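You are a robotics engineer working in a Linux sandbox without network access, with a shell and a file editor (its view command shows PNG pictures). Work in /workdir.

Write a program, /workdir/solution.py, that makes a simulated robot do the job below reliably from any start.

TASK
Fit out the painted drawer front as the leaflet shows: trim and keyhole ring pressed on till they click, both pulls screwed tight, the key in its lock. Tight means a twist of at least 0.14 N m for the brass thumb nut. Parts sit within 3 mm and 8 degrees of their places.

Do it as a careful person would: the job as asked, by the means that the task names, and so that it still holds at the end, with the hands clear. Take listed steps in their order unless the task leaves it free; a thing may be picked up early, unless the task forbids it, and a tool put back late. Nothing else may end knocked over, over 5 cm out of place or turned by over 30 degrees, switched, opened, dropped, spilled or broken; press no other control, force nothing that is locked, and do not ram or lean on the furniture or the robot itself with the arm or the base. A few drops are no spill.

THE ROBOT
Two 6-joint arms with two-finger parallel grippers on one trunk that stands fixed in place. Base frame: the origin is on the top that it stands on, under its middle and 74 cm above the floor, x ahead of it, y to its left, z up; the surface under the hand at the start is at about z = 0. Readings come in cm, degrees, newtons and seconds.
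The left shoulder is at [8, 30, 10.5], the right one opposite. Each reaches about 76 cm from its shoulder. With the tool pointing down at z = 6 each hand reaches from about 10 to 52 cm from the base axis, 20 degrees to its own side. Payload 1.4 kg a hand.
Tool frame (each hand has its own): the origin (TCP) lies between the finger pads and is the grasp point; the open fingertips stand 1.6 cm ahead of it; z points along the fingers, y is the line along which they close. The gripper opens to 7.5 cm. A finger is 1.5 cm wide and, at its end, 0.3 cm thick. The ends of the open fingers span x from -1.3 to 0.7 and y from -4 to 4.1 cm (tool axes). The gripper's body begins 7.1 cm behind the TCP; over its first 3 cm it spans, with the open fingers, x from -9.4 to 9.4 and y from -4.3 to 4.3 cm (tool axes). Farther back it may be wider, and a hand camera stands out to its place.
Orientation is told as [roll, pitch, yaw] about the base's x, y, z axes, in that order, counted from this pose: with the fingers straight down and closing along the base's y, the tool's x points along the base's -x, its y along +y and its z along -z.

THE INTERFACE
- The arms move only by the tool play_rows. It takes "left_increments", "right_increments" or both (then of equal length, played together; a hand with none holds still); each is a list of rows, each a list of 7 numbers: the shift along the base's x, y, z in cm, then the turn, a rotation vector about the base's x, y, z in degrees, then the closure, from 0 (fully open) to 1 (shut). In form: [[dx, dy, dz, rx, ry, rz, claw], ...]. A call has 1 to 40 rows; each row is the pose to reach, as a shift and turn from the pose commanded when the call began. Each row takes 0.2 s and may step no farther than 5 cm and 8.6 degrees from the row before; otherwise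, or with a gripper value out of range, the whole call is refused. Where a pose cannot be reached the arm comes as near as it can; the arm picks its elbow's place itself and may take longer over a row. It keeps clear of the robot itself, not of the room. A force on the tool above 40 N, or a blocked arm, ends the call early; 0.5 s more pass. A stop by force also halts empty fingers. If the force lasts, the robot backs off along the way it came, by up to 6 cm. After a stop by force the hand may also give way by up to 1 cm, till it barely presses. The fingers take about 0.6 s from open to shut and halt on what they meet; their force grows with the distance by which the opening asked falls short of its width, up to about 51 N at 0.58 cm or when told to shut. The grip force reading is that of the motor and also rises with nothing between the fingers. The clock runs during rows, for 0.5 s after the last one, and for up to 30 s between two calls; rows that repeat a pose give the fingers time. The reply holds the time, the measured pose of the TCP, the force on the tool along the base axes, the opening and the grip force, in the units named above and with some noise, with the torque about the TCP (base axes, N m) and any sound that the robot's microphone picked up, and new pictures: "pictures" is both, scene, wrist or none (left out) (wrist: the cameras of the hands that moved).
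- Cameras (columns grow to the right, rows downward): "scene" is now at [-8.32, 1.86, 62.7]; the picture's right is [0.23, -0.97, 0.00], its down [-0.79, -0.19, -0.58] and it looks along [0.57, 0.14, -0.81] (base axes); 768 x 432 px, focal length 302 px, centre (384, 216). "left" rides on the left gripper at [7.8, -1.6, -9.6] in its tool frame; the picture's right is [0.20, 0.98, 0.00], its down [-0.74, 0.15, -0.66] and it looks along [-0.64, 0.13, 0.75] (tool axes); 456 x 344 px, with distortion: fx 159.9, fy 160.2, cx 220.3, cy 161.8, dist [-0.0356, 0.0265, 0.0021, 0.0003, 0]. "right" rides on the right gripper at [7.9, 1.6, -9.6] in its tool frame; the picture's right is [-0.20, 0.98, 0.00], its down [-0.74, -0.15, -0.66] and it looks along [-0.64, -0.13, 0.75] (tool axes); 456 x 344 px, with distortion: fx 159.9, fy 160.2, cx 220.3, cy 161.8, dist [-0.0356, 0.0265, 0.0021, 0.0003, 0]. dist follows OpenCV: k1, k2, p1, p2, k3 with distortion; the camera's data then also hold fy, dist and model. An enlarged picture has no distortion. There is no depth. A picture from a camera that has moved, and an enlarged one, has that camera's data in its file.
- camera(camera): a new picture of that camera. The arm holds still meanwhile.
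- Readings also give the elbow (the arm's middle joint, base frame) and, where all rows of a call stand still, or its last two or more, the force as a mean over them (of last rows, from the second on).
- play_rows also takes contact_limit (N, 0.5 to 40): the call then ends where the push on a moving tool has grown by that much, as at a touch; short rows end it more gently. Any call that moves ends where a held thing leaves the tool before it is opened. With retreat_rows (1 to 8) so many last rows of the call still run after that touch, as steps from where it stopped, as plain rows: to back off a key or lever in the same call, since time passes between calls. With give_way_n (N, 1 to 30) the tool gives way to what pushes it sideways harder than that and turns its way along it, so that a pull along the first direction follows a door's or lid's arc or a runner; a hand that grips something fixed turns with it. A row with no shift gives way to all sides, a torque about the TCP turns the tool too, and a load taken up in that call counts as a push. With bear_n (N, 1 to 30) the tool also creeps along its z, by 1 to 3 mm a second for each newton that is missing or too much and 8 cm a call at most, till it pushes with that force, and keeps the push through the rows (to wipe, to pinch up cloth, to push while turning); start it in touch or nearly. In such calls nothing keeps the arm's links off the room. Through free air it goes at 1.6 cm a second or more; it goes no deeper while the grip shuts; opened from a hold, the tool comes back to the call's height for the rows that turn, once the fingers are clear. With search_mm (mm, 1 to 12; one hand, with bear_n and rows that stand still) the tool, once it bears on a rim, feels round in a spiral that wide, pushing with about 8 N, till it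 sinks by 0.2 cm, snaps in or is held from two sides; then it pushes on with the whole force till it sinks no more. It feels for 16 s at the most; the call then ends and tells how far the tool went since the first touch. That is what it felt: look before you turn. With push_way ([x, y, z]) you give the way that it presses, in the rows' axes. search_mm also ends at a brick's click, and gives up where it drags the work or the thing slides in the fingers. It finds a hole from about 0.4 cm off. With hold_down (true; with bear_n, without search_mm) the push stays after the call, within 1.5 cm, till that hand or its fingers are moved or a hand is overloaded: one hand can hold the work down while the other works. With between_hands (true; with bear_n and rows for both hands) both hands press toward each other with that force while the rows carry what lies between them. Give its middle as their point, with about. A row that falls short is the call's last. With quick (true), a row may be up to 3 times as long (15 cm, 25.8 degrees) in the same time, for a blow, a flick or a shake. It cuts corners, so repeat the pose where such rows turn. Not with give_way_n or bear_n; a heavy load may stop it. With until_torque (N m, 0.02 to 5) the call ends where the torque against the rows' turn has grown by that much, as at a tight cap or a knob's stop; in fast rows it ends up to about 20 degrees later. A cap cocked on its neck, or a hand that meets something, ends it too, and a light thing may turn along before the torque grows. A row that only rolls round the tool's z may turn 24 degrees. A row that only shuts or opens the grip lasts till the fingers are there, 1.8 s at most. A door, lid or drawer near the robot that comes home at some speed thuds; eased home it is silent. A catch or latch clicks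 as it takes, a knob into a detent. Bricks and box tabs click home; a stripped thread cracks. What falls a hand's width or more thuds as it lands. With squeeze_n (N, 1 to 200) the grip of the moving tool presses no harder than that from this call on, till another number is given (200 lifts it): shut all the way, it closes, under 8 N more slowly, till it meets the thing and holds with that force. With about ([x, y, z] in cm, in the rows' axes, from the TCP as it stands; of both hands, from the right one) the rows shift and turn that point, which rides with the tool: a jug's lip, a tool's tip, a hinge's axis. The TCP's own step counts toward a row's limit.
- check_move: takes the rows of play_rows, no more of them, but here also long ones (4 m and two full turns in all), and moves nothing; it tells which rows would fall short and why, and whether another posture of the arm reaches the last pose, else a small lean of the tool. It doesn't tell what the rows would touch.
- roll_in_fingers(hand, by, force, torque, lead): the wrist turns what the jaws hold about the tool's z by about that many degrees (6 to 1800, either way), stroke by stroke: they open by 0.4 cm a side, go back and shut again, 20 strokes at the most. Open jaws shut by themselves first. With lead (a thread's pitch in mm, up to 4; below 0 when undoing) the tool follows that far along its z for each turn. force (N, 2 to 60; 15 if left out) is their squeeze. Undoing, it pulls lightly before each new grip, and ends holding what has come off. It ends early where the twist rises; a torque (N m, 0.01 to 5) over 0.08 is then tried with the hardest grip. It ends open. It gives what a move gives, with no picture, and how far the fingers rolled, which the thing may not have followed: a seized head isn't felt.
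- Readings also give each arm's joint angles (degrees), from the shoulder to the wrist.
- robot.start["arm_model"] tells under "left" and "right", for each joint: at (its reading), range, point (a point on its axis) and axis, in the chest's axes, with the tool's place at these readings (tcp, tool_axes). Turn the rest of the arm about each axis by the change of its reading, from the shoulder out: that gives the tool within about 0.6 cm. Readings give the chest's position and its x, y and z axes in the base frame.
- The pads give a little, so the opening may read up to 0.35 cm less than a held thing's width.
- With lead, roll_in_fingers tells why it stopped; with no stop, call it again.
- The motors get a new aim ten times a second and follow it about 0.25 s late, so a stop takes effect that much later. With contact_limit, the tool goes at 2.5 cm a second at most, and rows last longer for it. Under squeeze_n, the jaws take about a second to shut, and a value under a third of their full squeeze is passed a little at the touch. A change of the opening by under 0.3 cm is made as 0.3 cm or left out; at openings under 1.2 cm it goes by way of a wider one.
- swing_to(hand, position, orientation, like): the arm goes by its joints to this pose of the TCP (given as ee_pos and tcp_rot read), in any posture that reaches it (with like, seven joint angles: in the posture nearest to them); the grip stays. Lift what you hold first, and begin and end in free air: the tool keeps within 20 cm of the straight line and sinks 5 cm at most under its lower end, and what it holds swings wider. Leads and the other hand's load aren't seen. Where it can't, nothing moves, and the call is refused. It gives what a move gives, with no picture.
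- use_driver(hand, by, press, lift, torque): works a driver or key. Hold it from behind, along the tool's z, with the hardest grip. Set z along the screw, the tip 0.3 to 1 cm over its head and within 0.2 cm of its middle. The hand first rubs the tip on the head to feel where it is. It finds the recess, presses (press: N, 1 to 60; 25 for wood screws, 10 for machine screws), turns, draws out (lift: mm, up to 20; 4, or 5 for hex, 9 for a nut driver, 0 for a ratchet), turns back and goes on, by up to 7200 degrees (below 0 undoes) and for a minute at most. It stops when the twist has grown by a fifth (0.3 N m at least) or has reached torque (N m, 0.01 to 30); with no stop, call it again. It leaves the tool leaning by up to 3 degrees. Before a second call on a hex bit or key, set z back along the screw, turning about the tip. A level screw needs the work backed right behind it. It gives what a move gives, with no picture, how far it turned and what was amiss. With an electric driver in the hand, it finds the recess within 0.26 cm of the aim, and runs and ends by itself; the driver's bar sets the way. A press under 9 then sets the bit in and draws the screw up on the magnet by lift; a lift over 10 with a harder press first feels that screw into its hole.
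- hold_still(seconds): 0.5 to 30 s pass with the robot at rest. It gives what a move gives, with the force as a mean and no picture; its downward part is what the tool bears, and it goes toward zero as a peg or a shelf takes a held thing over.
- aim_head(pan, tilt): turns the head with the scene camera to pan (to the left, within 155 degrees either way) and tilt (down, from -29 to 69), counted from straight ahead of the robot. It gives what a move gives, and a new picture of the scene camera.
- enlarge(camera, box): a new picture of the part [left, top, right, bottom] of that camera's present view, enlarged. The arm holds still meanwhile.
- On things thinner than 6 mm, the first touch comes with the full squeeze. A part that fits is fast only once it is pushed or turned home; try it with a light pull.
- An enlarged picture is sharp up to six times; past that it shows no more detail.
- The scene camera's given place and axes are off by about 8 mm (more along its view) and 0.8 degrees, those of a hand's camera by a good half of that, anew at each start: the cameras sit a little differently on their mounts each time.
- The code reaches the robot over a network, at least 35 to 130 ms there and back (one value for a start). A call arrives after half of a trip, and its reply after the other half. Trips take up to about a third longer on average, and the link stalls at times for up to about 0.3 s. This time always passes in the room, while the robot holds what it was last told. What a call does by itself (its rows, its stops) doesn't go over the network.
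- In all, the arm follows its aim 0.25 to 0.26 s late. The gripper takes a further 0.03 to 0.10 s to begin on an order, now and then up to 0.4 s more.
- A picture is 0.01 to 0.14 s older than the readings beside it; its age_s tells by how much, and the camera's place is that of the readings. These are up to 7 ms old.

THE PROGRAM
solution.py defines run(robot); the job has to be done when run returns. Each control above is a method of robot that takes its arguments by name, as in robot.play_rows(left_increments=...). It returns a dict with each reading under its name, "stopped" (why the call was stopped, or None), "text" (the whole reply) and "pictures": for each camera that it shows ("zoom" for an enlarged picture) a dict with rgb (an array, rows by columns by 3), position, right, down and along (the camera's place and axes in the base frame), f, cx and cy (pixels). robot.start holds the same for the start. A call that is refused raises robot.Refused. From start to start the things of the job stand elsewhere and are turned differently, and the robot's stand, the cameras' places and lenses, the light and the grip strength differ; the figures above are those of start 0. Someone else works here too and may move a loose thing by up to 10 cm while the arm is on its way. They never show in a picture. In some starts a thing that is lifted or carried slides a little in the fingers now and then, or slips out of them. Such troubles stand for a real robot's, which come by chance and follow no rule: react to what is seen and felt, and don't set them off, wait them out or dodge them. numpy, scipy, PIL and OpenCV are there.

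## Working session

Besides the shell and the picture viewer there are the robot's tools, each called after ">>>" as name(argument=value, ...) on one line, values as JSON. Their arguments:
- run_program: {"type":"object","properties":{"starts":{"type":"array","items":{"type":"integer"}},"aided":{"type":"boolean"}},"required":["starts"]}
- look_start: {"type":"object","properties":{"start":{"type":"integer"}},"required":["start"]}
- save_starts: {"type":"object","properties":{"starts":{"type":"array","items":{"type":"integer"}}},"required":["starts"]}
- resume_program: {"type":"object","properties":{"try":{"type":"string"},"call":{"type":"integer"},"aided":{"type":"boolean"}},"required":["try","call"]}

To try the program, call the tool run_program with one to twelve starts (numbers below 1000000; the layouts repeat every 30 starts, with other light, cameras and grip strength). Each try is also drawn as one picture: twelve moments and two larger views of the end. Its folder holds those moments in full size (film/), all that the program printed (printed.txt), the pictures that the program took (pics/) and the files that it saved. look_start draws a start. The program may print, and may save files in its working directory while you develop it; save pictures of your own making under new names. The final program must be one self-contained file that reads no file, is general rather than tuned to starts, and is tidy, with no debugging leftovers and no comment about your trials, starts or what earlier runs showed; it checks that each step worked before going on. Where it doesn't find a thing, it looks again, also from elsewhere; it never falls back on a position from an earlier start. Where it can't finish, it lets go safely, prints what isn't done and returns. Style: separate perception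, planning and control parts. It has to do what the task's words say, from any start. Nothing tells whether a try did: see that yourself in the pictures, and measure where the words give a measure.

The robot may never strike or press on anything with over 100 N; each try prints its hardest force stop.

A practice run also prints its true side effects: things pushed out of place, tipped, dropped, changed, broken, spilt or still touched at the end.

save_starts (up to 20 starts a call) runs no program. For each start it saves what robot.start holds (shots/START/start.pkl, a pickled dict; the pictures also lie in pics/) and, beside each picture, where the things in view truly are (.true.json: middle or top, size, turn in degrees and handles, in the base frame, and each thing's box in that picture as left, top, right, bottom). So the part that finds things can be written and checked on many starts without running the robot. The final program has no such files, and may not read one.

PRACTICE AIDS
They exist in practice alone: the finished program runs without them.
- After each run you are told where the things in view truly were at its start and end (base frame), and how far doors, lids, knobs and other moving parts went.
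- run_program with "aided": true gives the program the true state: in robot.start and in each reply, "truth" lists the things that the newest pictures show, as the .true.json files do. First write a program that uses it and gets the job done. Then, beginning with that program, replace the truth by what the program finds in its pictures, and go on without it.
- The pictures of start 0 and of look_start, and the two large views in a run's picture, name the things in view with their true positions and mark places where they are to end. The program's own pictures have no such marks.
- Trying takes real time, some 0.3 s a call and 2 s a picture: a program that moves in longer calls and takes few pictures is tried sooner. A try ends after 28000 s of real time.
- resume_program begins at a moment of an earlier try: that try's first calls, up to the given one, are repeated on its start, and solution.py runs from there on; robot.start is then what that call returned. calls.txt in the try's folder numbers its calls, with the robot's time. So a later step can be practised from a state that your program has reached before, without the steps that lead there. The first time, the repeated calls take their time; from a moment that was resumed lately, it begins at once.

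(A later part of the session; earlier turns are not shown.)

```bash
cd /workdir && cat src/p80*.py
```

```text
# ======================================================================================
# Control: taking, placing and fastening parts, watched by the hand's camera
# ======================================================================================

class Hand:
    """One arm as it looks at parts, takes them and leaves them."""

    def __init__(self, arm, bench, others):
        self.arm, self.bench, self.others = arm, bench, others
        self.parked = self.calibrated = False
        self.barred = []          # the poses from which the robot's own care has kept the tool
        self.unlucky = []         # those in which it has had a setback with the present part
        self.blind_looks = 0      # how many looks in a row haven't made out the kit
        self.held = None          # the part in the fingers
        self.grip = None          # its pose in the tool's frame
        self.first_grip = None    # the same, when it was taken or had last slid
        self.width = None
        self.refuge = None        # where it can be put down again
        self.committed = False    # whether it may be fast on the board, so that it must not be lifted

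    def space(self, without=(), caution=0.0):
        shunned = [(pose, np.inf) for pose in self.barred] + [(pose, 3.0) for pose in self.unlucky]
        return Workspace(self.arm.errors, self.others, shunned, self.bench.relief(without), self.bench.clutter, caution)

    def is_kept_from(self, move):
        """Whether the robot's own care would keep the hand from either end of the carry."""
        tools = np.array([move.tool(), move.goal @ move.grasp])
        rooms = self.space().room_to_robot(tools, self.arm.errors.angles_for(tools))
        barred = [tool for tool in tools[rooms < Workspace.AMPLE_ROOM] if self.arm.is_kept_from(tool, move.width + 1.4)]
        self.barred += barred
        return bool(barred)

    def held_pose(self):
        return self.arm.pose() @ self.grip

    def tool_for(self, pose, height=0.0):
        """Where the tool is when the part that it holds is that high above the pose."""
        return raised(pose, height) @ inverse(self.grip)

    # ---- moving about

    def travel(self, angles):
        if np.isnan(angles).any():
            raise Setback("a place is out of reach")
        load = both_fingers(max(self.arm.opening, self.arm.gap()))
        if self.held:
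            load = np.vstack([load, apply(self.grip, self.held.kind.shape.skin)])
        self.parked = False
        self.arm.swing(self.space().route(self.arm.angles(), angles, load))

    def hover(self, tool, height=0.0):
        self.travel(self.space().lifted(self.arm.errors.angles_for(tool), tool[2, 3] + height))

    def park(self):
        if not self.parked:
            self.travel(PARKED)
            self.parked = True

    # ---- looking

    def look(self, points=None):
        """Takes a wide picture and a close one of the points, and finds the tool's pose by them."""
        views = [self.arm.view()]
        if points is not None:
            distances = np.linalg.norm((points - self.arm.pose()[:3, 3])[:, :2], axis=1)
            views.append(self.arm.view(points[distances < max(7, distances.min() + 3)]))
        carried = [(self.held.kind.shape, self.held_pose())] if self.held else []
        located = self.arm.locate(views, self.bench.scenery(), [*carried, self.arm.gripper()])
        self.blind_looks = 0 if located else self.blind_looks + 1
        return views

    def calibrate(self):
        """Finds where the camera sits, with the fingers over the bright board."""
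        side = np.sign(self.arm.linkage.points[0, 1])
        for x, y in ((3, 14), (3, 6), (0, 18)):
            self.arm.opening = OPEN_GAP
            self.hover(self.space().vantage(np.array([(x, side * y, 0)]), (0, 0, 9), (0, 20, -20))[1])
            self.calibrated = self.arm.calibrate(self.bench.scenery()) or self.calibrated
            self.look()
            if self.calibrated and not self.blind_looks:
                return
        raise Setback(f"the {self.arm.side} hand's camera doesn't make out the fingers and the board")

    def search(self, doubted=()):
        survey(self.bench, self.arm.detailed_view(), [self.arm.gripper()], doubted)

    def measure(self, part):
        """The part as a close picture shows it, and that picture."""
        view = self.look(part.outline())[-1]
        finder = Finder(view, self.bench.scenery([part]), self.bench.relief([part]), [self.arm.gripper()])
        seen = finder.refitted(part)
        seen.pose = nearest_turn(seen.pose, part.kind.symmetry, part.pose)
        return seen, view

    def examine(self, part):
        """The loose part as it looks from close by; if it isn't as expected, it is sought round about."""
        seen, view = self.measure(part)
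        too_long = part.kind is LONG_MOULDING
        likely = seen.quality > 0.55 and (too_long or self.bench.seats_under(seen))
        if seen.is_sure() or likely or seen.quality > 0.35 and in_holder(part.kind, seen.pose):
            part.pose, part.quality = seen.pose, seen.quality
            return part
        known, found = list(self.bench.parts), []
        if not too_long:
            survey(self.bench, view, [self.arm.gripper()], [part])
            found = [other for other in self.bench.loose(part.kind) if other not in known]
            if all(other.quality < 0.5 for other in found):
                self.search(found)
                found = [other for other in self.bench.loose(part.kind) if other not in known]
        best = max(found, key=lambda other: other.quality, default=part)
        if not found or best.quality < 0.5 - 0.07 * self.bench.doubts(best):
            self.bench.refute(best)
            raise Setback(f"the {part.kind.name} isn't where it was seen")
        return best

    def examine_end(self, part):
        """Looks at an end of a long moulding, as its middle doesn't tell where it lies lengthwise."""
        cost, tool = self.space().vantage(apply(part.pose, at_height(mirrored(19), 1)), (0, 0, 7), range(-90, 91, 30))
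        if np.isfinite(cost):
            self.arm.opening = OPEN_GAP
            self.hover(tool)
            self.examine(part)

    def watch(self, goal=None):
        """Measures anew where the tool is and how the part sits in it; tells whether the pictures show that clearly."""
        if not self.grips():
            raise Setback(f"the {self.held.kind.name} has left the fingers")
        shape = self.held.kind.shape
        views = self.look(np.vstack([apply(pose, shape.skin) for pose in (self.held_pose(), goal) if pose is not None]))
        best = steady = self.fit_grip(views, self.first_grip, 0.3, 1)
        for looseness, tries, needless in ((1, 5, 0.8), (2.5, 10, 0.45)):
            slid = self.fit_grip(views, self.grip, looseness, tries) if best.match < needless else best
            best = slid if slid.outdoes(best) else best
        if best.match > 0.45:
            self.grip = inverse(self.arm.pose()) @ best.pose
            self.first_grip = self.first_grip if best is steady else self.grip
        return best.match > 0.45

    def fit_grip(self, views, grip, looseness, tries):
        tool = self.arm.pose()
        slides = spread(np.array([0.3, 0.1, 0.3]), np.array([1.5, 5, 1.5]), tool[:3, :3], tool[:3, :3] @ (PAD - grip[:3, 3]))
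        width = (0.15 + 0.35 * looseness) * views[-1].scale(apply(tool, PAD))
        return fit_shape(views, self.held.kind.shape, tool @ grip, looseness ** 2 * slides, width,
                         [(self.bench.scenery(), np.eye(4))], [self.arm.gripper()], enough=0.75, tries=tries)

    # ---- taking and leaving

    def grips(self):
        return max(0.6 * self.width, self.width - 0.42) < self.arm.gap() < self.width + 0.25

    def take(self, part, move):
        arm = self.arm
        part.pose, arm.opening = move.source, move.width + part.kind.play
        arm.glide(raised(move.tool(), 1.8))
        seen, _ = self.measure(part)
        if seen.quality < (SURE_QUALITY if self.blind_looks else LEAST_QUALITY):
            raise Setback(f"the {part.kind.name} has moved")
        if seen.quality > 0.8 * part.quality:
            part.pose = move.source = seen.pose
        if np.linalg.norm(arm.step_to(move.tool())[:2]) > 0.3:
            arm.glide(raised(move.tool(), 1.8))
        self.width, is_thin = move.width, np.ptp(part.outline()[:, 2]) < 0.8
        if not arm.close_round(raised(move.tool(), -0.3 * is_thin)) or not self.grips():
            self.bench.refute(part)
            raise Setback(f"the fingers have missed the {part.kind.name}")
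        self.bench.forget(part)
        self.held, self.committed, arm.link.clicked = part, False, False
        self.refuge = shifted(part.pose, BESIDE_HOLDER * in_holder(part.kind, part.pose))
        self.grip = self.first_grip = pinched(inverse(arm.pose()) @ part.pose, move.grasp)
        arm.rise(3.5)
        self.watch()

    def drag(self, part, move):
        """Draws the shut fingers along on the part, which is then to be looked for anew."""
        self.arm.opening = 0
        self.arm.glide(raised(move.tool(), 1.8))
        self.look(part.outline())
        self.arm.glide(raised(move.tool(), 0.3), 0.3, 0.15)
        self.bench.forget(part)
        self.arm.press(6 if part.has_fallen_over() else 12)
        self.arm.follow(np.linspace(move.tool(), move.goal @ move.grasp, 20))
        self.arm.relieve()
        self.arm.rise(3.5)

    def let_go(self, pose):
        """Opens the fingers; the part is then taken to lie loose in this pose."""
        self.arm.relieve()
        self.arm.set_gap(self.width + self.held.kind.release)
        self.held.pose, self.held.quality = pose, 1.0
        self.bench.parts.append(self.held)
        self.held = None

    def put_down(self, goal):
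        self.hover(self.tool_for(goal), 3)
        self.watch(goal)
        self.arm.glide(self.tool_for(goal, 0.5), 0.3, 0.2)
        self.arm.shift(self.arm.step_to(self.tool_for(goal)), 0.1)
        self.let_go(toppled(self.held.kind, goal))
        self.arm.rise(3.5)

    def back_off(self):
        """Frees the hand after a setback. What it holds goes back where it came from, unless it may be fast on the board."""
        self.arm.relieve()
        refuge, self.refuge = self.refuge, None
        gripping = self.held and self.arm.gap() > 0.4 * self.width
        if gripping and refuge is not None and not self.committed:
            self.arm.rise(2.5)
            self.width = self.arm.gap()
            self.put_down(refuge)
            return
        if self.held and (gripping or self.committed):
            self.let_go(self.held_pose())
        else:
            self.held = None
            self.arm.set_gap(min(self.arm.gap() + 1, OPEN_GAP))
        self.arm.rise(np.clip(9 - self.arm.pose()[2, 3], 0, 4))


class Fitter:
    """Puts a part on its pegs, studs or barrel, presses it home if it needs that, and checks that it sits there."""
    FIRST_PRESS = {"click": 31, "insert": 16, "lay": 0}
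    LATER_PRESS = 34
    AIMS = [aim for radius in (0.09, -0.17) for aim in np.vstack([np.zeros((2, 3)), at_height(circle(radius, count=4), 0)])]

    def __init__(self, hand, part, move):
        self.hand, self.arm, self.part, self.kind = hand, hand.arm, part, part.kind
        self.move, self.goal = move, move.goal

    def offsets(self):
        return self.kind.hole_offsets(self.hand.held_pose(), self.goal)

    def align(self, aim=np.zeros(3)):
        """Holds the part's holes just above their pegs, studs or barrel, or that far aside."""
        for tolerance in (0.07, 0.07, 0.08, 0.09, 0.1, 0.12, 0.14, 0.2):
            self.arm.alight(self.hand.tool_for(shifted(self.goal, aim), self.kind.entry + 0.35))
            clear = self.hand.watch(self.goal) or tolerance > 0.1
            if clear and not self.hand.blind_looks and np.linalg.norm((self.offsets() - aim)[:, :2], axis=1).max() < tolerance:
                return
        raise Setback(f"the {self.kind.name} can't be lined up with its place")

    def sink(self, depth):
        """Lowers the part straight down, to that depth below where it first meets its pegs, studs or barrel."""
        self.hand.committed = True
        self.arm.rise(self.kind.entry - depth - self.offsets()[:, 2].mean(), 0.08, free=False)

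    def lift_off(self):
        self.arm.relieve()
        self.hand.committed = False
        self.arm.rise(max(self.kind.entry + 0.8 - self.offsets()[:, 2].min(), 0))

    def engaged(self):
        if self.arm.link.clicked:
            return True
        self.hand.watch(self.goal)
        aside, height = np.linalg.norm(self.offsets()[:, :2], axis=1).max(), self.offsets()[:, 2].max()
        return aside < 0.55 and height < self.kind.entry - min(0.6, self.kind.entry / 2)

    def heed_touch(self):
        """A part that bears on a rim but seems to be above it is farther from the camera than it was thought to be."""
        hand, excess = self.hand, self.offsets()[:, 2].min() - self.kind.entry
        if excess > 0.05:
            ray = hand.held_pose()[:3, 3] - (self.arm.pose() @ self.arm.mount)[:3, 3]
            hand.grip = hand.first_grip = inverse(self.arm.pose()) @ shifted(hand.held_pose(), -excess * ray / ray[2])

    def engage(self):
        """Brings the part's holes onto their pegs, studs or barrel."""
        for aim in self.AIMS[:None if self.kind in (RING, KEY) else 4]:
            self.align(aim)
            self.sink(0.6)
            self.arm.wriggle(0.6)
            if self.engaged():
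                return
            self.heed_touch()
            self.lift_off()
        raise Setback(f"the {self.kind.name} doesn't go on")

    def put_on(self):
        hand, arm, kind = self.hand, self.arm, self.kind
        hand.hover(hand.tool_for(self.goal), kind.entry + 2)
        hand.watch(self.goal)
        self.engage()
        if kind.fixing != "click":
            arm.rise(min(0, kind.drop - self.offsets()[:, 2].mean() - arm.strain()[2]), 0.1, free=False)
        arm.press(self.FIRST_PRESS[kind.fixing])
        hand.let_go(self.goal)
        arm.rise(3.5)

    def take_over(self):
        """Goes on with a part that has been left on its pegs, studs or barrel."""
        self.part.pose = self.move.source
        self.goal = nearest_turn(self.goal, self.kind.symmetry, self.part.pose)
        if self.kind is KEY:
            self.press_again()

    def press_again(self):
        """Presses on the part's top with the fingertips or, where that is narrow, takes hold of it to press."""
        arm, width, tool = self.arm, self.move.width, self.part.pose @ self.move.grasp
        if self.kind.fixing == "click":
            arm.opening = 0.58 * width
            arm.glide(raised(tool, self.part.outline()[:, 2].max() + 0.5 - apply(tool, FINGER_SAMPLES)[:, 2].min()), 0.3, 0.12)
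        else:
            arm.glide(raised(tool, 1.8))
            self.hand.width = width
            if not arm.close_round(tool) or not self.hand.grips():
                self.hand.bench.refute(self.part)
                raise Setback(f"the fingers have missed the {self.kind.name}")
        arm.press(self.LATER_PRESS)
        arm.relieve()
        if self.kind.fixing != "click":
            arm.set_gap(width + self.kind.release)
        arm.rise(3)

    def finish(self):
        for presses_left in (2, 1, 0):
            seen, _ = self.hand.measure(self.part)
            on_seat = seen.quality > 0.45 and self.kind.is_on(seen.pose, self.goal)
            if self.arm.link.clicked and (on_seat or not seen.is_sure()):
                return
            if seen.quality > LEAST_QUALITY:
                self.part.pose = seen.pose
            if not on_seat:
                break
            down = self.kind.hole_offsets(seen.pose, self.goal)[:, 2].mean() < 0.25
            if down and (self.kind.fixing != "click" or not presses_left):
                return
            if presses_left:
                self.press_again()
        raise Setback(f"the {self.kind.name} doesn't sit in its place")


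class NutTurner(Fitter):
    """Screws a nut onto a stud, stroke by stroke, and tightens it."""
    RETURN_GAP, SQUEEZE = 3.4, 0.3
    FIRM, TIGHT = 0.08, 0.19

    def __init__(self, hand, part, move):
        super().__init__(hand, part, move)
        self.centre = self.goal[:3, 3]
        self.start, self.span = hand.space().stroke(self.tool_at(NUT.entry), self.centre)
        self.idle = 0.05    # what the joints' friction reads as while the nut runs freely

    def tool_at(self, height, axes=FINGERS_DOWN):
        """The tool round a nut that is that high above its seat, clear of the plate's boss."""
        return make_pose(axes, self.centre + Z_AXIS * (max(height + 0.3, 0.45) + 0.4) - axes @ PAD)

    def tool_round_nut(self):
        return self.tool_at(self.part.pose[2, 3] - self.centre[2], self.start[:3, :3])

    def arc(self, tool, first, last, stride):
        """The tool's poses from one clockwise turn about the stud to another."""
        turns = np.linspace(first, last, int(np.ceil(abs(last - first) / stride)) + 1)[:38]
        return [turned_about(tool, self.centre, -turn) for turn in turns]

    def go_back(self):
        """Opens the fingers and brings them to the start of the stroke."""
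        turn = (yaw_of(self.start) - yaw_of(self.arm.pose()) + 40) % 360 - 40
        self.arm.set_gap(self.RETURN_GAP)
        self.arm.roll(self.arc(self.tool_round_nut(), turn, 0, 24), self.RETURN_GAP, quick=True, free=True)

    def put_on(self):
        """Turns the nut on the stud's end under a light push. One that has taken its thread can't stray aside."""
        hand, arm = self.hand, self.arm
        for _ in range(3):
            tool, span = hand.space().stroke(hand.tool_for(self.goal, NUT.entry), self.centre)
            self.goal = raised(tool @ hand.grip, -NUT.entry)
            hand.hover(tool, 2)
            hand.watch(self.goal)
            self.align()
            self.sink(0.55)
            arm.follow(self.arc(arm.pose(), 0, span, 8))
            self.idle = np.clip(arm.twist(), 0.02, 0.13)
            if not hand.watch(self.goal) or hand.blind_looks or np.linalg.norm(self.offsets()[0, :2]) < 0.35:
                hand.let_go(raised(self.move.seat, NUT.drop))
                self.go_back()
                return
            self.lift_off()
        raise Setback("the thumb nut doesn't take its thread")

    def take_over(self):
        self.arm.opening = self.RETURN_GAP
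        self.hand.hover(self.tool_round_nut(), 3)
        self.height()
        self.arm.glide(raised(self.tool_round_nut(), 1.8))
        if not self.arm.descend(self.tool_round_nut()):
            raise Setback("the fingers have come down on the thumb nut")

    def height(self):
        """How high the nut still stands above its seat."""
        views = self.hand.look(self.part.outline())
        fit = fit_shape(views, NUT.shape, self.part.pose, spread(np.array([0.03, 0.03, 0.2]), 0.3), 14,
                        [(self.hand.bench.scenery([self.part]), np.eye(4))], [self.arm.gripper()], enough=0.6, tries=4)
        if fit.match < 0.35 or self.hand.blind_looks > 1:
            raise Setback("the thumb nut isn't seen on its stud")
        height = fit.pose[2, 3] - self.centre[2]
        self.part.pose = raised(self.move.seat, height)
        return height

    def run_down(self):
        """Makes quick strokes with a light grip until the nut is nearly down or sinks no more."""
        heights = [self.height()]
        while np.mean(heights[-2:]) > 0.14 and (len(heights) < 4 or heights[-4] - heights[-1] > 0.05):
            self.arm.roll(self.arc(self.tool_round_nut(), 0, self.span, 18), self.move.width - self.SQUEEZE, quick=True)
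            self.go_back()
            heights.append(self.height())

    def tighten(self):
        """Makes a stroke with the full grip and a light push, a little at a time; tells whether the nut has become tight."""
        tool = self.tool_round_nut()
        self.arm.roll([tool], self.RETURN_GAP, free=True)
        self.arm.set_gap(0)
        self.arm.rise(-0.3, free=False)
        turn, twists = 0, [0]
        while turn < self.span and sum(twist > self.FIRM for twist in twists) < 10:
            stride = min(8 if twists[-1] > self.FIRM else 16, self.span - turn)
            self.arm.follow(self.arc(tool, turn, turn + stride, 8))
            turn += stride
            twists.append(self.arm.twist() - self.idle)
            if min(twists[-2:]) > self.TIGHT or twists[-1] > self.TIGHT + 0.08:
                return True
        return False

    def finish(self):
        self.run_down()
        strokes_when_down = 0
        for _ in range(24):
            if self.tighten():
                break
            self.go_back()
            strokes_when_down += self.height() < 0.06
            if strokes_when_down * self.span > 900:
                print("A thumb nut slips in the fingers before it is felt to be tight.")
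                break
        self.arm.relieve()
        self.arm.set_gap(self.RETURN_GAP)
        self.arm.rise(3.5)
        if self.height() > 0.15:
            raise Setback("the thumb nut has stuck on its way down")
```

```bash
cd /workdir && cat src/p90*.py
```

```text
# ======================================================================================
# The job
# ======================================================================================

class Job:
    ATTEMPTS = 14
    SEARCH_PLACES = [np.array([x, s * y, SHEET_LEVEL]) for ring in
                     (((17, 41), (2, 42), (-12, 36), (15, 28)), ((21, 12), (0, 12), (-13, 12))) for s in SIGNS for x, y in ring]

    def __init__(self, robot):
        link = Link(robot)
        self.head, self.bench = Head(link), Bench()
        link.base = inverse(self.head.find_kit())
        left, right = Arm(link, "left"), Arm(link, "right")
        mast = (*apply(link.base, [(0, 0, 0), (-3, 0, 60)]), 3.0)
        self.hands = {arm.side: Hand(arm, self.bench, [mast, *other.linkage.limbs(PARKED)])
                      for arm, other in ((left, right), (right, left))}
        self.trouble = np.zeros(3)    # where the last setback happened

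    def use(self, side):
        """Parks the other hand, and makes this one ready."""
        for other in self.hands.keys() - {side}:
            self.hands[other].park()
        if not self.hands[side].calibrated:
            self.hands[side].calibrate()
        return self.hands[side]

    # ---- finding parts

    def search_from_above(self):
        bodies = []
        for hand in self.hands.values():
            hand.park()
            bodies += [(limbs_shape(hand.arm.linkage.limbs(hand.arm.angles())), np.eye(4)), hand.arm.gripper()]
        wide, enlarged = self.head.overview(self.bench.scenery(), bodies)
        self.bench.leaflet = self.bench.leaflet or moved(leaflet_pieces(), find_leaflet(wide))
        known = list(self.bench.parts)
        self.bench.clutter = survey(self.bench, enlarged, bodies).clutter()
        for part in set(self.bench.parts) - set(known):
            part.quality = min(part.quality, SURE_QUALITY - 0.01)

    def search_near(self, place):
        ways = {side: hand.space().vantage(place[None], (0, 0, 12), range(-90, 91, 30)) for side, hand in self.hands.items()}
        side = min(ways, key=lambda side: ways[side][0] + self.hands[side].parked)
        if np.isfinite(ways[side][0]):
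            hand = self.use(side)
            hand.arm.opening = OPEN_GAP
            hand.hover(ways[side][1])
            hand.look()
            hand.search()

    def searches(self):
        """Ways to look for a part: with the head, then with a hand, first near where one has gone missing."""
        for _ in range(3):
            yield self.search_from_above
            for place in sorted(self.SEARCH_PLACES, key=lambda place: np.linalg.norm(place - self.trouble)):
                yield functools.partial(self.search_near, place)
            yield self.bench.expect_key

    def take_stock(self):
        """Looks round once, until all the parts are well seen, so that no hand comes down on one."""
        with setback_noted():
            self.search_from_above()
        for place in [part.middle() for part in self.bench.loose() if part.quality < 0.6] + self.SEARCH_PLACES:
            if not self.bench.knows_all(0.6):
                with setback_noted():
                    self.search_near(place)

    def find(self, kind, searches):
        """The loose part to take next: one that is in the way on the board, else the one that was seen best."""
        while not self.bench.loose(kind):
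            search = next(searches, None)
            if search is None:
                raise Unfinished(f"no {kind.name} is to be found")
            search()
        return max(self.bench.loose(kind), key=lambda part: part.quality + within(part.middle(), BOARD_OUTLINE))

    # ---- fitting parts

    def plan(self, part):
        part.pose = self.bench.relief([part]).unsunk(part.kind.shape, part.pose)
        seats = self.bench.seats_under(part) or self.bench.free_seats(part.kind)
        others = [other.pose for other in self.bench.loose(part.kind) if other is not part]
        tools = {side: hand.arm.pose() for side, hand in self.hands.items()}
        for caution in (0, 1.5, 5, 10, 20, 20, 20, 20, 20):
            spaces = {side: hand.space([part], caution) for side, hand in self.hands.items()}
            planner = MovePlanner(part.kind, seats, spaces)
            move = planner.roll_over(part.pose) if part.has_fallen_over() else planner.best(part.pose, others, tools)
            if move.width and planner.is_blocked(move):
                move = planner.drag(part.pose) or move
            if np.isinf(move.cost):
                break
            if not self.use(move.side).is_kept_from(move):
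                return move
        self.bench.refute(part)
        raise Setback(f"the {part.kind.name} can't be taken where it lies")

    def approach(self, part):
        """Brings a hand over the part until a close look bears out the plan; gives the part as seen, and the plan."""
        move = self.plan(part)
        if part.kind is LONG_MOULDING:
            self.use(move.side).examine_end(part)
            move = self.plan(part)
        for looks_left in (3, 2, 1, 0):
            hand = self.use(move.side)
            hand.arm.opening = move.width + part.kind.play
            hand.hover(move.tool(), 5)
            if looks_left:
                part = hand.examine(part)
                before, move = move, self.plan(part)
                if move.resembles(before):
                    break
        return part, move

    def carry(self, part):
        """Takes the part to a seat, or to a stop on its way there; tells whether it is fitted."""
        part, move = self.approach(part)
        hand = self.hands[move.side]
        if not move.width:
            hand.drag(part, move)
            self.search_from_above()
            return False
        if move.seat is None:
            hand.take(part, move)
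            hand.put_down(move.goal)
            return False
        fitter = (NutTurner if part.kind.fixing == "screw" else Fitter)(hand, part, move)
        if self.bench.seats_under(part):
            fitter.take_over()
        else:
            hand.take(part, move)
            fitter.put_on()
        fitter.finish()
        part.pose, part.seat, hand.arm.link.clicked = fitter.goal, move.seat, False
        return True

    def recover(self):
        """Frees the hands after a setback, and looks there for any part that has gone missing."""
        for hand in self.hands.values():
            if not hand.parked:
                hand.unlucky.append(hand.arm.pose())
                self.trouble = hand.arm.pose()[:3, 3] * [1, 1, 0]
                hand.back_off()
        if not self.bench.knows_all():
            self.search_near(self.trouble)

    def fit_one(self, kind):
        searches, upset = self.searches(), False
        for hand in self.hands.values():
            hand.unlucky = []
        for _ in range(self.ATTEMPTS):
            with setback_noted():
                was_upset, upset = upset, True
                if was_upset:
                    self.recover()
                if self.carry(self.find(kind, searches)):
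                    return
                upset = False
        raise Unfinished(f"a {kind.name} couldn't be fitted")

    def withdraw(self):
        for hand in [*self.hands.values()] * 3:
            with setback_noted():
                if not hand.parked and (hand.held or hand.arm.pose()[2, 3] < 5):
                    hand.back_off()
                hand.park()

    def run(self):
        try:
            self.take_stock()
            for kind in LEAFLET_ORDER:
                while self.bench.free_seats(kind):
                    self.fit_one(kind)
            print("The drawer front is fitted out.")
        except Unfinished as reason:
            missing = [f"{len(self.bench.free_seats(kind))} x {kind.name}" for kind in LEAFLET_ORDER if self.bench.free_seats(kind)]
            print(f"Stopped, as {reason}. Not fitted: {', '.join(missing)}.")
        self.withdraw()


def run(robot):
    try:
        job = Job(robot)
    except Setback as reason:
        print(f"Nothing is fitted, as {reason}.")
    else:
        job.run()
```

```bash
cd /workdir && cat src/p60*.py
```

```text
# ======================================================================================
# Planning: clearance, routes and grasps
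# ======================================================================================

def finger_samples():
    """Points on the faces of the finger on the +y side, with the jaws shut."""
    sections = np.array([FINGER_TIP, FINGER_WAIST, FINGER_ROOT])
    sections[0, :, 2] = FINGERTIP
    sections = np.vstack([np.linspace(sections[0], sections[1], 8), np.linspace(sections[1], sections[2], 4)[1:]])
    return np.vstack([np.linspace(section[:2], section[2:], 5).reshape(-1, 3) for section in sections])


def housing_samples():
    """Points on the gripper's carriages, its motors and its camera."""
    def grid(*ranges):
        return np.array(list(itertools.product(*(np.linspace(*r) for r in ranges))))
    motors = np.vstack([at_height(circle(3.2, (-4.4, 0), 8), z) for z in (-11, -15, -19)])
    return np.vstack([grid((-8, 0.7, 5), (-5.5, 5.5, 7), (-7, -7, 1)), grid((2, 9.4, 5), (-3, 3, 4), (-11, -8.2, 2)), motors])


FINGER_SAMPLES, HOUSING_SAMPLES = finger_samples(), housing_samples()
PAD, CAMERA_PLACE = np.array([-0.05, 0, FINGERTIP - 0.4]), np.array([7.9, 0, -9.0])


def both_fingers(gap):
    finger = FINGER_SAMPLES + [0, gap / 2, 0]
    return np.vstack([finger, finger * [1, -1, 1]])


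def tool_axes(yaw, lean=0.0):
    """The fingers turned about z from straight down, and leaning about the line along which they close."""
    return rotation(yaw * Z_AXIS) @ rotation(lean * Y_AXIS) @ FINGERS_DOWN


def distance_to_segment(points, start, end):
    run = end - start
    share = np.clip(((points - start) * run).sum(axis=-1) / (run * run).sum(axis=-1), 0, 1)
    return np.linalg.norm(points - start - share[..., None] * run, axis=-1)


def shortfall(room, wanted, scale):
    return np.clip((wanted - room) / scale, 0, 1)


class Workspace:
    """Where one arm can hold its gripper, given the rest of the robot and the things on the table.

    The rest of the robot is a list of limbs (start, end, radius); caution is the price of each centimetre nearer to it.
    `shunned` lists (pose, price) pairs: poses much like these cost that much more.
    """
    HOVER, AMPLE_ROOM = 3.0, 7.0

    def __init__(self, errors, others, shunned, relief, clutter, caution):
        self.errors, self.linkage, self.others, self.shunned = errors, errors.linkage, others, shunned
        self.relief, self.clutter, self.caution = relief, clutter, caution

    def room_to_robot(self, poses, angles):
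        points = carry_points(poses, np.vstack([HOUSING_SAMPLES[::2], both_fingers(4)[::40]]))
        shoulders, elbows = (joint[..., None, :] for joint in self.linkage.upper_arms(angles))
        limbs = [(shoulders, elbows, LIMB_RADIUS), self.linkage.limbs(self.linkage.rest)[0], *self.others]
        return np.min([distance_to_segment(points, start, end).min(axis=-1) - radius for start, end, radius in limbs], axis=0)

    def costs(self, poses, gap):
        """How ill each pose suits the tool with that opening; infinite where it can't be taken."""
        costs = np.full(len(poses), np.inf)
        upright = np.flatnonzero((np.abs(poses[:, 2, 1]) < 0.72) & (poses[:, 2, 2] < -0.55))
        angles = self.errors.angles_for(poses[upright])
        above = self.errors.angles_for(raised(poses[upright], self.HOVER))
        slack = np.minimum(self.linkage.slack(angles), self.linkage.slack(above) + 2)
        reachable = np.flatnonzero(slack > 0)
        for some in np.array_split(reachable, len(reachable) // 500 + 1):
            costs[upright[some]] = self.prices(poses[upright[some]], angles[some], gap) + shortfall(slack[some], 6, 6)
        return costs

    def prices(self, poses, angles, gap):
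        fingers, housing = carry_points(poses, both_fingers(gap)), carry_points(poses, HOUSING_SAMPLES)
        finger_room, housing_room = self.relief.clearance(fingers), self.relief.clearance(housing, 1.05)
        robot_room = self.room_to_robot(poses, angles)
        lean = np.degrees(np.arccos(np.clip(-poses[:, 2, 2], -1, 1)))
        camera_elevation = np.degrees(np.arcsin(poses[:, 2, :3] @ unit(CAMERA_PLACE - PAD)))
        prices = (15 * shortfall(finger_room, 0.1, 0.1) + 30 * shortfall(finger_room, 0, 0.6)
                  + 3 * shortfall(self.relief.clearance(fingers, 0.15), 0.1, 0.1)
                  + shortfall(self.relief.clearance(fingers, 0.45), 0.1, 0.3)
                  + 10 * shortfall(housing_room, 1.2, 0.8) + 10 * shortfall(robot_room, 2.5, 2)
                  + self.caution * np.maximum(self.AMPLE_ROOM - robot_room, 0)
                  + 8 * shortfall(self.clutter.clearance(housing, 1.05), 1.5, 3) + 8 * shortfall(camera_elevation, 22, 15)
                  + (lean / 20) ** 2 + 20 * np.abs(poses[:, 2, 1]) + 0.3 * (angles[:, 5] / 100) ** 2)
        for pose, price in self.shunned:
            apart = housing[:, ::9] - apply(pose, HOUSING_SAMPLES[::9])
            alike = np.linalg.norm(apart * [1, 1, np.isinf(price)], axis=2).mean(axis=1) < 4
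            prices[alike & (np.isfinite(price) | (robot_room < self.AMPLE_ROOM))] += price
        return np.where((housing_room > 0) & (robot_room > 0), prices, np.inf)

    def vantage(self, places, aim, yaws):
        """The cost and the pose of the best way to have one of the places at the point `aim` of the tool's frame."""
        axes = [tool_axes(yaw, lean) for yaw in yaws for lean in range(-40, 41, 10)]
        poses = np.array([make_pose(turn, place - turn @ aim) for place in places for turn in axes])
        costs = self.costs(poses, OPEN_GAP) + np.repeat(0.1 * np.arange(len(places)), len(axes))
        return costs.min(), poses[costs.argmin()]

    def stroke(self, tool, centre):
        """The first pose and the angle of the longest clockwise turn that the tool can make about an upright axis."""
        poses = np.array([turned_about(tool, centre, -turn) for turn in range(0, 720, 6)])
        angles = self.errors.angles_for(poses)
        free = (self.linkage.slack(angles) > 0) & (self.room_to_robot(poses, angles) > 2)
        longest = max(np.split(poses, np.flatnonzero(~free)), key=len)
        return longest[min(1, len(longest) - 1)], 6 * max(len(longest) - 2, 0)

    def lifted(self, angles, level):
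        """The angles with the tool raised to the level, leaning outward as far as its reach demands."""
        pose = self.errors.true_pose(angles)
        if pose[2, 3] >= level:
            return angles
        hinge = self.linkage.chain(angles)[2][1]
        poses = np.array([nudged(pose, np.r_[0, 0, level - pose[2, 3], -lean * hinge]) for lean in range(0, 45, 3)])
        options = self.errors.angles_for(poses)
        slack = self.linkage.slack(options)
        if slack.max() < -2:
            return angles - [0, 1.2 * (level - pose[2, 3]), 0, 0, 0, 0]
        return options[np.argmax(np.minimum(slack, 0))]

    def route(self, start, goal, load):
        """Sets of angles that lead up, across and down to the goal; the load is points that ride with the tool."""
        options = []
        for level in (-2, 2, 4, 6, 8, 10, 13, 16, 20):
            nodes = [self.lifted(start, level), self.lifted(goal, level)]
            poses = np.array([self.errors.true_pose(angles) for angles in np.linspace(*nodes, 24)])
            points = carry_points(poses, np.vstack([HOUSING_SAMPLES, load]))
            rooms = self.clutter.clearance(points, 1.05)
            wanted = min(1.5, rooms[0], rooms[-1])
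            options.append((max(0, 1.5 - self.relief.clearance(points, 1.5).min()) + 0.3 * (wanted - min(wanted, rooms.min())), nodes))
            if options[-1][0] == 0:
                break
        return min(options, key=lambda option: option[0])[1] + [goal]


@dataclass
class Move:
    """One carry: a hand takes a part that lies at the source, with the grasp, and brings it to the goal."""
    side: str
    source: np.ndarray
    grasp: np.ndarray    # the tool's pose in the part's frame
    aside: float         # the open fingers come down this far off it, to keep clear of what is beside the part
    width: float         # none for a drag with the shut fingers
    goal: np.ndarray
    seat: np.ndarray     # None where the goal is only a stop for a new grasp
    cost: float

    def tool(self):
        return self.source @ self.grasp @ flat_pose(0, self.aside, 0)

    def resembles(self, other):
        step = step_between(self.tool(), other.tool())
        return self.side == other.side and np.linalg.norm(step[:3]) < 1.2 and np.linalg.norm(step[3:]) < 17


def grasps_of(kind):
    """The tool's poses in the part's frame, the part's width between the fingers in each, and what each costs."""
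    leans = np.arange(-172.5, 181, 7.5) if any(kind.stops) else np.arange(-45, 46, 7.5)
    grasps = []
    for point, yaws, width, cost in kind.pinches:
        for yaw, lean in itertools.product(yaws, leans):
            axes = tool_axes(yaw, lean)
            pose = make_pose(axes, point - axes @ PAD)
            if abs(lean) <= 45:
                pose = raised(pose, max(0, kind.floor - apply(pose, FINGER_SAMPLES)[:, 2].min()))
            hiding = 8 * shortfall(np.degrees(np.arccos(unit(apply(pose, CAMERA_PLACE))[2])), kind.sight, 10)
            grasps += [(pose @ flat_pose(0, 0, bite), width, cost + price + hiding) for bite, price in kind.bites]
    return map(np.array, zip(*grasps))


def toppled(kind, pose):
    """How a part comes to rest that is let go in this pose: a round one falls flat if it leans only a little."""
    if abs(pose[2, 2]) < np.cos(np.radians(kind.rights + 1)):
        return pose
    flat = make_pose(turn_onto(pose[:3, 2], np.sign(pose[2, 2]) * Z_AXIS) @ pose[:3, :3], pose[:3, 3])
    lowest = [apply(either, kind.shape.points)[:, 2].min() for either in (pose, flat)]
    return raised(flat, lowest[0] - lowest[1] - 0.1)


def pinched(grip, grasp):
    """The part's pose in the tool's frame, once the closing fingers have centred it and squared it up."""
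    squared = make_pose(turn_onto(grip[:3, :3] @ grasp[:3, 1], Y_AXIS), PAD) @ shifted(grip, -PAD)
    return shifted(squared, -Y_AXIS * (squared @ grasp)[1, 3])


class MovePlanner:
    """Plans how a part gets to a seat: in one carry or, where no grasp suits both ends, by way of stops."""
    STOP_COST, DIRECT_ENOUGH = 7.0, 9.0

    def __init__(self, kind, seats, spaces):
        self.kind, self.spaces, self.relief = kind, spaces, next(iter(spaces.values())).relief
        self.grasps, self.widths, self.grasp_costs = grasps_of(kind)
        self.seats = [seat for seat in seats for _ in range(kind.symmetry)]
        self.goals = np.vstack([turns_of(seat, kind.symmetry) for seat in seats])
        self.seating = self.table(raised(self.goals, kind.drop), kind.release)
        if kind.fixing == "screw":
            self.seating += np.where(self.grasps[:, 2, 2] < -0.999, 0, np.inf)
            for table, space in zip(self.seating, spaces.values()):
                spans = np.array([space.stroke(seat @ make_pose(FINGERS_DOWN, 2 * Z_AXIS), seat[:3, 3])[1] for seat in seats])
                table += np.repeat(np.where(spans > 90, 1000 / (spans + 1) - 4, np.inf), kind.symmetry)[:, None]
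        unavoidable = (self.seating + self.grasp_costs).min(axis=(0, 2)).reshape(len(seats), -1).min(axis=1)
        self.seating -= np.repeat(np.nan_to_num(unavoidable, posinf=0), kind.symmetry)[:, None]

    def table(self, poses, play, aside=0.0):
        """The cost for each arm of holding the part in each of the poses with each grasp."""
        costs = np.empty((len(self.spaces), len(poses), len(self.grasps)))
        for width in np.unique(self.widths):
            some = self.widths == width
            tools = (poses[:, None] @ self.grasps[some] @ flat_pose(0, aside, 0)).reshape(-1, 4, 4)
            for table, space in zip(costs, self.spaces.values()):
                table[:, some] = space.costs(tools, width + play).reshape(len(poses), -1)
        return costs

    def taking(self, pose, aside=0.0):
        return self.table(turns_of(pose, self.kind.spins), self.kind.play, aside) + self.grasp_costs + 3 * bool(aside)

    def spots(self):
        """Free places in easy reach of the one arm, of the other and of both."""
        spaces = list(self.spaces.values())
        spots = self.relief.flat_spots(min(self.kind.shape.radius, 2) + 1.8)
        spots = spots[spaces[0].clutter.height(spots, 6.0) == TABLE_LEVEL] if len(spots) else spots
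        reaches = np.array([np.linalg.norm(spots[:, :2] - space.linkage.points[0, :2], axis=1) for space in spaces])
        chosen = []
        for misfit in (*np.abs(reaches - 33), *[reaches.max(axis=0) + np.maximum(36 - reaches.min(axis=0), 0)] * 2):
            apart = [spot for spot in spots[np.argsort(misfit)] if all(np.linalg.norm(spot - other) > 7 for other in chosen)]
            chosen += apart[:1]
        return chosen

    def lying(self, spot, yaw, tilt):
        axes, shape = rotation(yaw * Z_AXIS) @ rotation(tilt * Y_AXIS), self.kind.shape
        middle = axes @ (shape.low + shape.high) / 2
        return make_pose(axes, spot - [middle[0], middle[1], (shape.points @ axes[2]).min() - 0.1])

    def ways_to_stop(self):
        """Poses in which the part may come to rest, each with the poses in which to let it go."""
        kind, yaws = self.kind, range(0, 360, 30)
        for spot, tilt in itertools.product(self.spots(), kind.stops):
            if tilt % 180 == 0 and kind.spins > 1:
                tilts = tilt + np.arange(-kind.rights, kind.rights + 1, 7.5)
                yield self.lying(spot, 0, tilt), np.array([self.lying(spot, *turn) for turn in itertools.product(yaws, tilts)])
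            else:
                for pose in (self.lying(spot, yaw, tilt) for yaw in yaws):
                    if np.ptp(self.relief.height(apply(pose, kind.shape.skin), 0.6)) < 0.05:
                        yield pose, turns_of(pose, min(kind.symmetry, 2))

    def stopping(self):
        """Poses in which to let go on the way, and for each arm and grasp the cost of that and of all that follows."""
        stops = list(self.ways_to_stop())
        if not stops:
            return self.goals[:0], self.seating[:, :0]
        taking = np.array([self.taking(rest).min(axis=1) for rest, _ in stops])
        releases = np.vstack([poses for _, poses in stops])
        stop_of = np.repeat(np.arange(len(stops)), [len(poses) for _, poses in stops])
        topples = np.radians([abs(tilt_of(pose) - tilt_of(rest)) for rest, poses in stops for pose in poses])
        leaving = self.table(releases, self.kind.release) + self.STOP_COST + topples[:, None]
        onward = self.seating.min(axis=1)
        for _ in range(3):
            costs = leaving + (taking + onward).min(axis=(1, 2))[stop_of, None]
            onward = np.minimum(onward, costs.min(axis=1))
        return releases, costs

    def detours(self, pose, others):
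        """For each goal, how much longer the ways of this part and of the others of its kind then become."""
        ways = np.linalg.norm(np.array([pose, *others])[:, None, :3, 3] - self.goals[::self.kind.symmetry, :3, 3], axis=2)
        rests = [np.delete(ways[1:], seat, axis=1) for seat in range(ways.shape[1])]
        totals = ways[0] + [rest[linear_sum_assignment(rest)].sum() for rest in rests]
        return np.repeat(totals - totals.min(), self.kind.symmetry)

    def best(self, pose, others, hands):
        """The first carry of the best way from this pose.

        `others` are the poses of the other loose parts of the kind; `hands` tells by side where the tools are now.
        """
        spun, asides = turns_of(pose, self.kind.spins), [0.0]
        taking = self.taking(pose)
        if taking.min() > self.DIRECT_ENOUGH / 3:
            asides += [s * (self.kind.play / 2 - 0.22) for s in SIGNS]
            taking = np.hstack([taking, *(self.taking(pose, aside) for aside in asides[1:])])
        sources = np.tile(spun, (len(asides), 1, 1))
        for costs, side in zip(taking, self.spaces):
            changes = sources[:, None] @ self.grasps - hands[side]
            ways = np.linalg.norm(changes[..., :2, 3], axis=2)
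            costs += 0.25 * np.linalg.norm(changes[..., :3, :3], axis=(2, 3)) + 0.02 * ways + 0.4 * np.minimum(ways, 2.5)
        swing = np.linalg.norm((self.goals - pose)[:, :3, 1], axis=1) * max(self.kind.shape.radius - 5, 0)
        goals, leaving = self.goals, self.seating + (0.5 * swing + 0.08 * self.detours(pose, others))[:, None]
        if (taking.min(axis=1) + leaving.min(axis=1)).min() > self.DIRECT_ENOUGH:
            goals, leaving = np.vstack([goals, self.stopping[0]]), np.hstack([leaving, self.stopping[1]])
        totals = taking.min(axis=1) + leaving.min(axis=1)
        arm, grasp = np.unravel_index(totals.argmin(), totals.shape)
        source, goal = taking[arm, :, grasp].argmin(), leaving[arm, :, grasp].argmin()
        return Move(list(self.spaces)[arm], sources[source], self.grasps[grasp], asides[source // len(spun)], self.widths[grasp],
                    goals[goal], self.seats[goal] if goal < len(self.seats) else None, totals.min())

    def is_blocked(self, move):
        """Whether the fingers would come down on something else than their places beside the part."""
        return np.isinf(move.cost) or self.relief.clearance(apply(move.tool(), both_fingers(move.width + self.kind.play))) < -0.35

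    def drag(self, pose):
        """The best way to draw a part to where it is easier to take, with the shut fingers on its leading end; or none."""
        skin = apply(pose, self.kind.shape.skin)
        ways = [way for length in (4, 9, 14) for way in at_height(circle(length, count=24), 0)
                if np.ptp(self.relief.height(skin + np.linspace(0.1, 1, 15)[:, None, None] * way)) < 0.1]
        if not ways:
            return None
        way = min(ways, key=lambda way: self.taking(shifted(pose, way)).min() + 0.1 * np.linalg.norm(way))
        return self.stroke(pose, [max(self.pinched_places(pose), key=way.dot)], way)

    def roll_over(self, pose):
        """The best way to tip a fallen moulding toward its base, by drawing the shut fingers across its top."""
        return self.stroke(pose, self.pinched_places(pose), -2.5 * unit(pose[:3, 2] * [1, 1, 0]))

    def pinched_places(self, pose):
        return apply(pose, [pinch[0] for pinch in self.kind.pinches])

    def stroke(self, pose, places, way):
        """The best way to set the shut fingers on the part, above one of the places, and to draw them along the way."""
        skin = apply(pose, self.kind.shape.skin)
        tops = [np.r_[place[:2], skin[np.linalg.norm(skin - place, axis=1) < 2, 2].max()] for place in places]
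        turns = list(itertools.starmap(tool_axes, itertools.product(range(0, 360, 15), range(-30, 31, 10))))
        tools = np.array([make_pose(axes, top - FINGERTIP * axes[:, 2]) for top in tops for axes in turns])
        costs = np.array([space.costs(tools, 0) + space.costs(shifted(tools, way), 0) for space in self.spaces.values()])
        costs += np.repeat(0.2 * np.arange(len(tops)), len(turns))
        arm, tool = np.unravel_index(costs.argmin(), costs.shape)
        return Move(list(self.spaces)[arm], pose, inverse(pose) @ tools[tool], 0, 0, shifted(pose, way), None, costs.min())
```

```bash
cd /workdir && cat src/p65*.py && cat dev/sets.py && ls pics/views | tr '\n' ' ' | head -c 2500
```

```text
# ======================================================================================
# Control: the robot's cameras and arms
# ======================================================================================

class Setback(Exception):
    """A step hasn't worked, but may be tried again."""


class Unfinished(Exception):
    """A step can't be done."""


@contextlib.contextmanager
def setback_noted():
    try:
        yield
    except Setback as setback:
        print(f"Setback: {setback}")


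def camera_pose(picture):
    axes = np.transpose([picture["right"], picture["down"], picture["along"]])
    return make_pose(Rotation.from_matrix(axes).as_matrix(), picture["position"])


def view_of(picture, pose):
    return View(picture["rgb"], picture["f"], (picture["cx"], picture["cy"]), pose)


class Link:
    """The robot's controls, its latest readings, and whether the last part pressed on has clicked."""

    def __init__(self, robot):
        self.robot, self.start, self.readings = robot, robot.start, robot.start
        self.base = np.eye(4)
        self.clicked = False

    def call(self, control, **arguments):
        try:
            reply = getattr(self.robot, control)(**arguments)
        except self.robot.Refused as refusal:
            raise Setback(f"the robot refused {control}: {refusal}") from refusal
        if "left_ee_pos" in reply:
            self.readings = reply
        for sound in re.findall("snap|click|pop", reply.get("heard") or ""):
            self.clicked = sound != "pop"
        return reply

    def picture(self, camera, low, high):
        return self.call("enlarge", camera=camera, box=[round(float(value)) for value in (*low, *high)])["pictures"]["zoom"]

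    def mosaic(self, camera, lens, low, high, zoom):
        """A window of the view `lens`, put together from enlarged pictures."""
        tile = lens.size / zoom
        counts = np.ceil((high - low) / tile - 0.05).astype(int)
        lasts = np.maximum(high - tile, 0)
        focal, centre = zoom * lens.focal, zoom * (lens.centre - low)
        rgb = np.zeros((*(zoom * (high - low))[::-1], 3), np.uint8)
        covered = np.zeros(rgb.shape[:2], np.uint8)
        for corner in itertools.product(*map(np.linspace, np.minimum(low, lasts), lasts, counts)):
            picture = self.picture(camera, corner, corner + tile)
            scale = focal / picture["f"]
            warp = np.c_[scale * np.eye(2), centre - 0.5 - scale * (np.array([picture["cx"], picture["cy"]]) - 0.5)]
            inside = cv2.warpAffine(np.ones(picture["rgb"].shape[:2], np.uint8), warp, covered.shape[::-1])
            pixels = cv2.warpAffine(picture["rgb"], warp, covered.shape[::-1], flags=cv2.INTER_CUBIC, borderMode=cv2.BORDER_REPLICATE)
            fresh = (inside > 0) | (cv2.dilate(inside, np.ones((25, 25))) > covered)
            rgb[fresh] = pixels[fresh]
            covered |= inside
        return View(rgb, focal, centre, lens.pose)


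class Head:
    TILT = 56

    def __init__(self, link):
        self.link = link

    def aim(self, pan):
        picture = self.link.call("aim_head", pan=float(pan), tilt=self.TILT)["pictures"]["scene"]
        return view_of(picture, self.link.base @ camera_pose(picture))

    def find_kit(self):
        """The kit's pose in the base frame."""
        picture = self.link.start["pictures"]["scene"]
        fits = []
        for view in itertools.chain([view_of(picture, camera_pose(picture))], map(self.aim, (0, 30, -30, 60, -60))):
            fits.append(find_kit(view))
            if fits[-1].match > 0.6:
                break
        best = max(fits, key=lambda fit: fit.match)
        if best.match < 0.35:
            raise Setback("the drawer front isn't in sight")
        return flat_pose(*best.pose[:2, 3], -TABLE_LEVEL, yaw_of(best.pose))

    def overview(self, scenery, robot):
        """A wide view and an enlarged one of the kit and the table round it, in the kit frame."""
        x, y, _ = inverse(self.link.base)[:3, 3]
        lens = self.aim(np.degrees(np.arctan2(y, x + 8)))
        view = self.link.mosaic("scene", lens, *lens.window(at_height(rectangle(26, 52, (6, 0)), TABLE_LEVEL), 0), 3)
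        for coarse in (view.halved(), view):
            fit = fit_shape([coarse], scenery, np.eye(4), spread(0.8, 0.8), 14, in_front=robot, enough=0.6)
            lens.pose = view.pose = inverse(fit.pose) @ view.pose
        return lens, view
from hd import *
import pickle, sol, os, sys
def bench_of(d):
    b=Bench(); b.parts=[Part(LEAFLET_ORDER[k],p,q,e,None if s is None else LEAFLET_ORDER[k].seats[s]) for k,p,q,e,s in d['parts']]; b.leaflet=d.get('leaflet',[]); return b
def show(v,bodies,k=1,hide=()):
    im=cv2.resize(v.rgb,None,fx=k,fy=k,interpolation=cv2.INTER_CUBIC); d=Drawing(v,list(bodies)+list(hide))
    for i in range(len(bodies)):
        e=d.edges(i,5/k)
        if e is not None:
            for p in e.pixels*k: im[int(p[1]),int(p[0])]=(0,255,0)
    return im
def sheet(ims,cols):
    while len(ims)%cols: ims.append(0*ims[0])
    save(np.vstack([np.hstack(ims[i:i+cols]) for i in range(0,len(ims),cols)]))
def getview(name):
    d=pickle.load(open(f'/workdir/pics/views/{name}.pkl','rb')); return View(*d['view']),[(Shape(p),T) for p,T in d['robot']],bench_of(d)
def around(v,place,r=5.5,size=300,im=None):
    c=v.project(np.array(place,float)); k=size/(2*r*v.scale(np.array(place,float)))
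    return cv2.warpAffine(v.rgb if im is None else im,np.array([[k,0,size/2-k*c[0]],[0,k,size/2-k*c[1]]]),(size,size),flags=cv2.INTER_CUBIC)
def label(im,t): cv2.putText(im,t,(4,16),0,.5,(255,255,255),1); return im
027_31@100.pkl 027_31@55.pkl 027_31@63.pkl 027_31@69.pkl 027_31@75.pkl 027_31@81.pkl 027_31@88.pkl 027_31@94.pkl 027_32@115.pkl 027_32@120.pkl 027_32@56.pkl 027_32@60.pkl 027_32@80.pkl 027_32@95.pkl 027_32@99.pkl 027_33@55.pkl 027_35@104.pkl 027_35@110.pkl 027_35@113.pkl 027_35@117.pkl 027_35@125.pkl 027_35@131.pkl 027_35@137.pkl 027_35@145.pkl 027_35@151.pkl 027_35@158.pkl 027_35@165.pkl 027_35@171.pkl 027_35@177.pkl 027_35@184.pkl 027_35@190.pkl 027_35@196.pkl 027_35@202.pkl 027_35@226.pkl 027_35@234.pkl 027_35@240.pkl 027_35@84.pkl 027_35@92.pkl 027_35@98.pkl 027_36@139.pkl 027_36@147.pkl 027_36@153.pkl 027_36@156.pkl 027_36@160.pkl 027_36@168.pkl 027_36@172.pkl 027_36@201.pkl 027_36@204.pkl 028_41@1580.pkl 028_41@1583.pkl 028_41@1587.pkl 028_41@1595.pkl 028_41@1603.pkl 028_41@1609.pkl 028_41@1615.pkl 028_41@708.pkl 028_41@744.pkl 028_41@750.pkl 028_41@757.pkl 028_41@764.pkl 028_41@770.pkl 028_41@776.pkl 028_41@782.pkl 028_41@788.pkl 028_41@794.pkl 028_41@800.pkl 028_42@1762.pkl 028_42@1768.pkl 028_42@1774.pkl 028_42@1780.pkl 028_42@1786.pkl 028_42@518.pkl 028_42@524.pkl 028_42@530.pkl 028_42@536.pkl 028_42@542.pkl 028_42@548.pkl 028_42@554.pkl 028_42@560.pkl 028_43@1199.pkl 028_43@1203.pkl 028_43@1207.pkl 028_43@1215.pkl 028_43@1223.pkl 028_43@1226.pkl 028_43@1230.pkl 028_43@1238.pkl 028_43@1241.pkl 028_43@1245.pkl 028_43@1249.pkl 028_43@1257.pkl 028_44@126.pkl 028_44@202.pkl 028_44@222.pkl 028_44@764.pkl 028_44@770.pkl 028_44@776.pkl 028_44@782.pkl 028_44@788.pkl 028_44@794.pkl 028_44@800.pkl 028_45@1046.pkl 028_45@1050.pkl 028_45@1058.pkl 028_45@1066.pkl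 028_45@1072.pkl 028_45@1078.pkl 028_45@1084.pkl 028_45@1090.pkl 028_45@1096.pkl 028_45@1372.pkl 028_45@1380.pkl 028_45@1386.pkl 028_45@1392.pkl 028_45@1398.pkl 028_45@1404.pkl 028_45@1410.pkl 028_45@699.pkl 028_46@1032.pkl 028_46@1036.pkl 028_46@1044.pkl 028_46@1047.pkl 028_46@1051.pkl 028_46@1883.pkl 028_46@1889.pkl 028_46@1895.pkl 028_46@1902.pkl 028_46@1908.pkl 028_46@1915.pkl 028_47@114.pkl 028_47@2687.pkl 028_47@2691.pkl 028_47@2695.pkl 028_47@2699.pkl 028_47@2720.pkl 028_47@2724.pkl 028_47@2732.pkl 028_47@2740.pkl 028_47@2744.pkl 028_47@2760.pkl 028_47@65.pkl 028_47@89.pkl 028_49@1289.pkl 028_49@1294.pkl 028_49@1298.pkl 028_49@1307.pkl 028_49@1315.pkl 028_49@1318.pkl 028_49@1322.pkl 028_49@1330.pkl 028_49@1336.pkl 028_62@1256.pkl 028_62@1262.pkl 028_62@1268.pkl 028_62@1274.pkl 028_62@1281.pkl 028_62@1287.pkl 028_62@1294.pkl 028_62@1300.pkl 028_62@1577.pkl 028_62@1583.pkl 028_62@1589.pkl 028_62@
```

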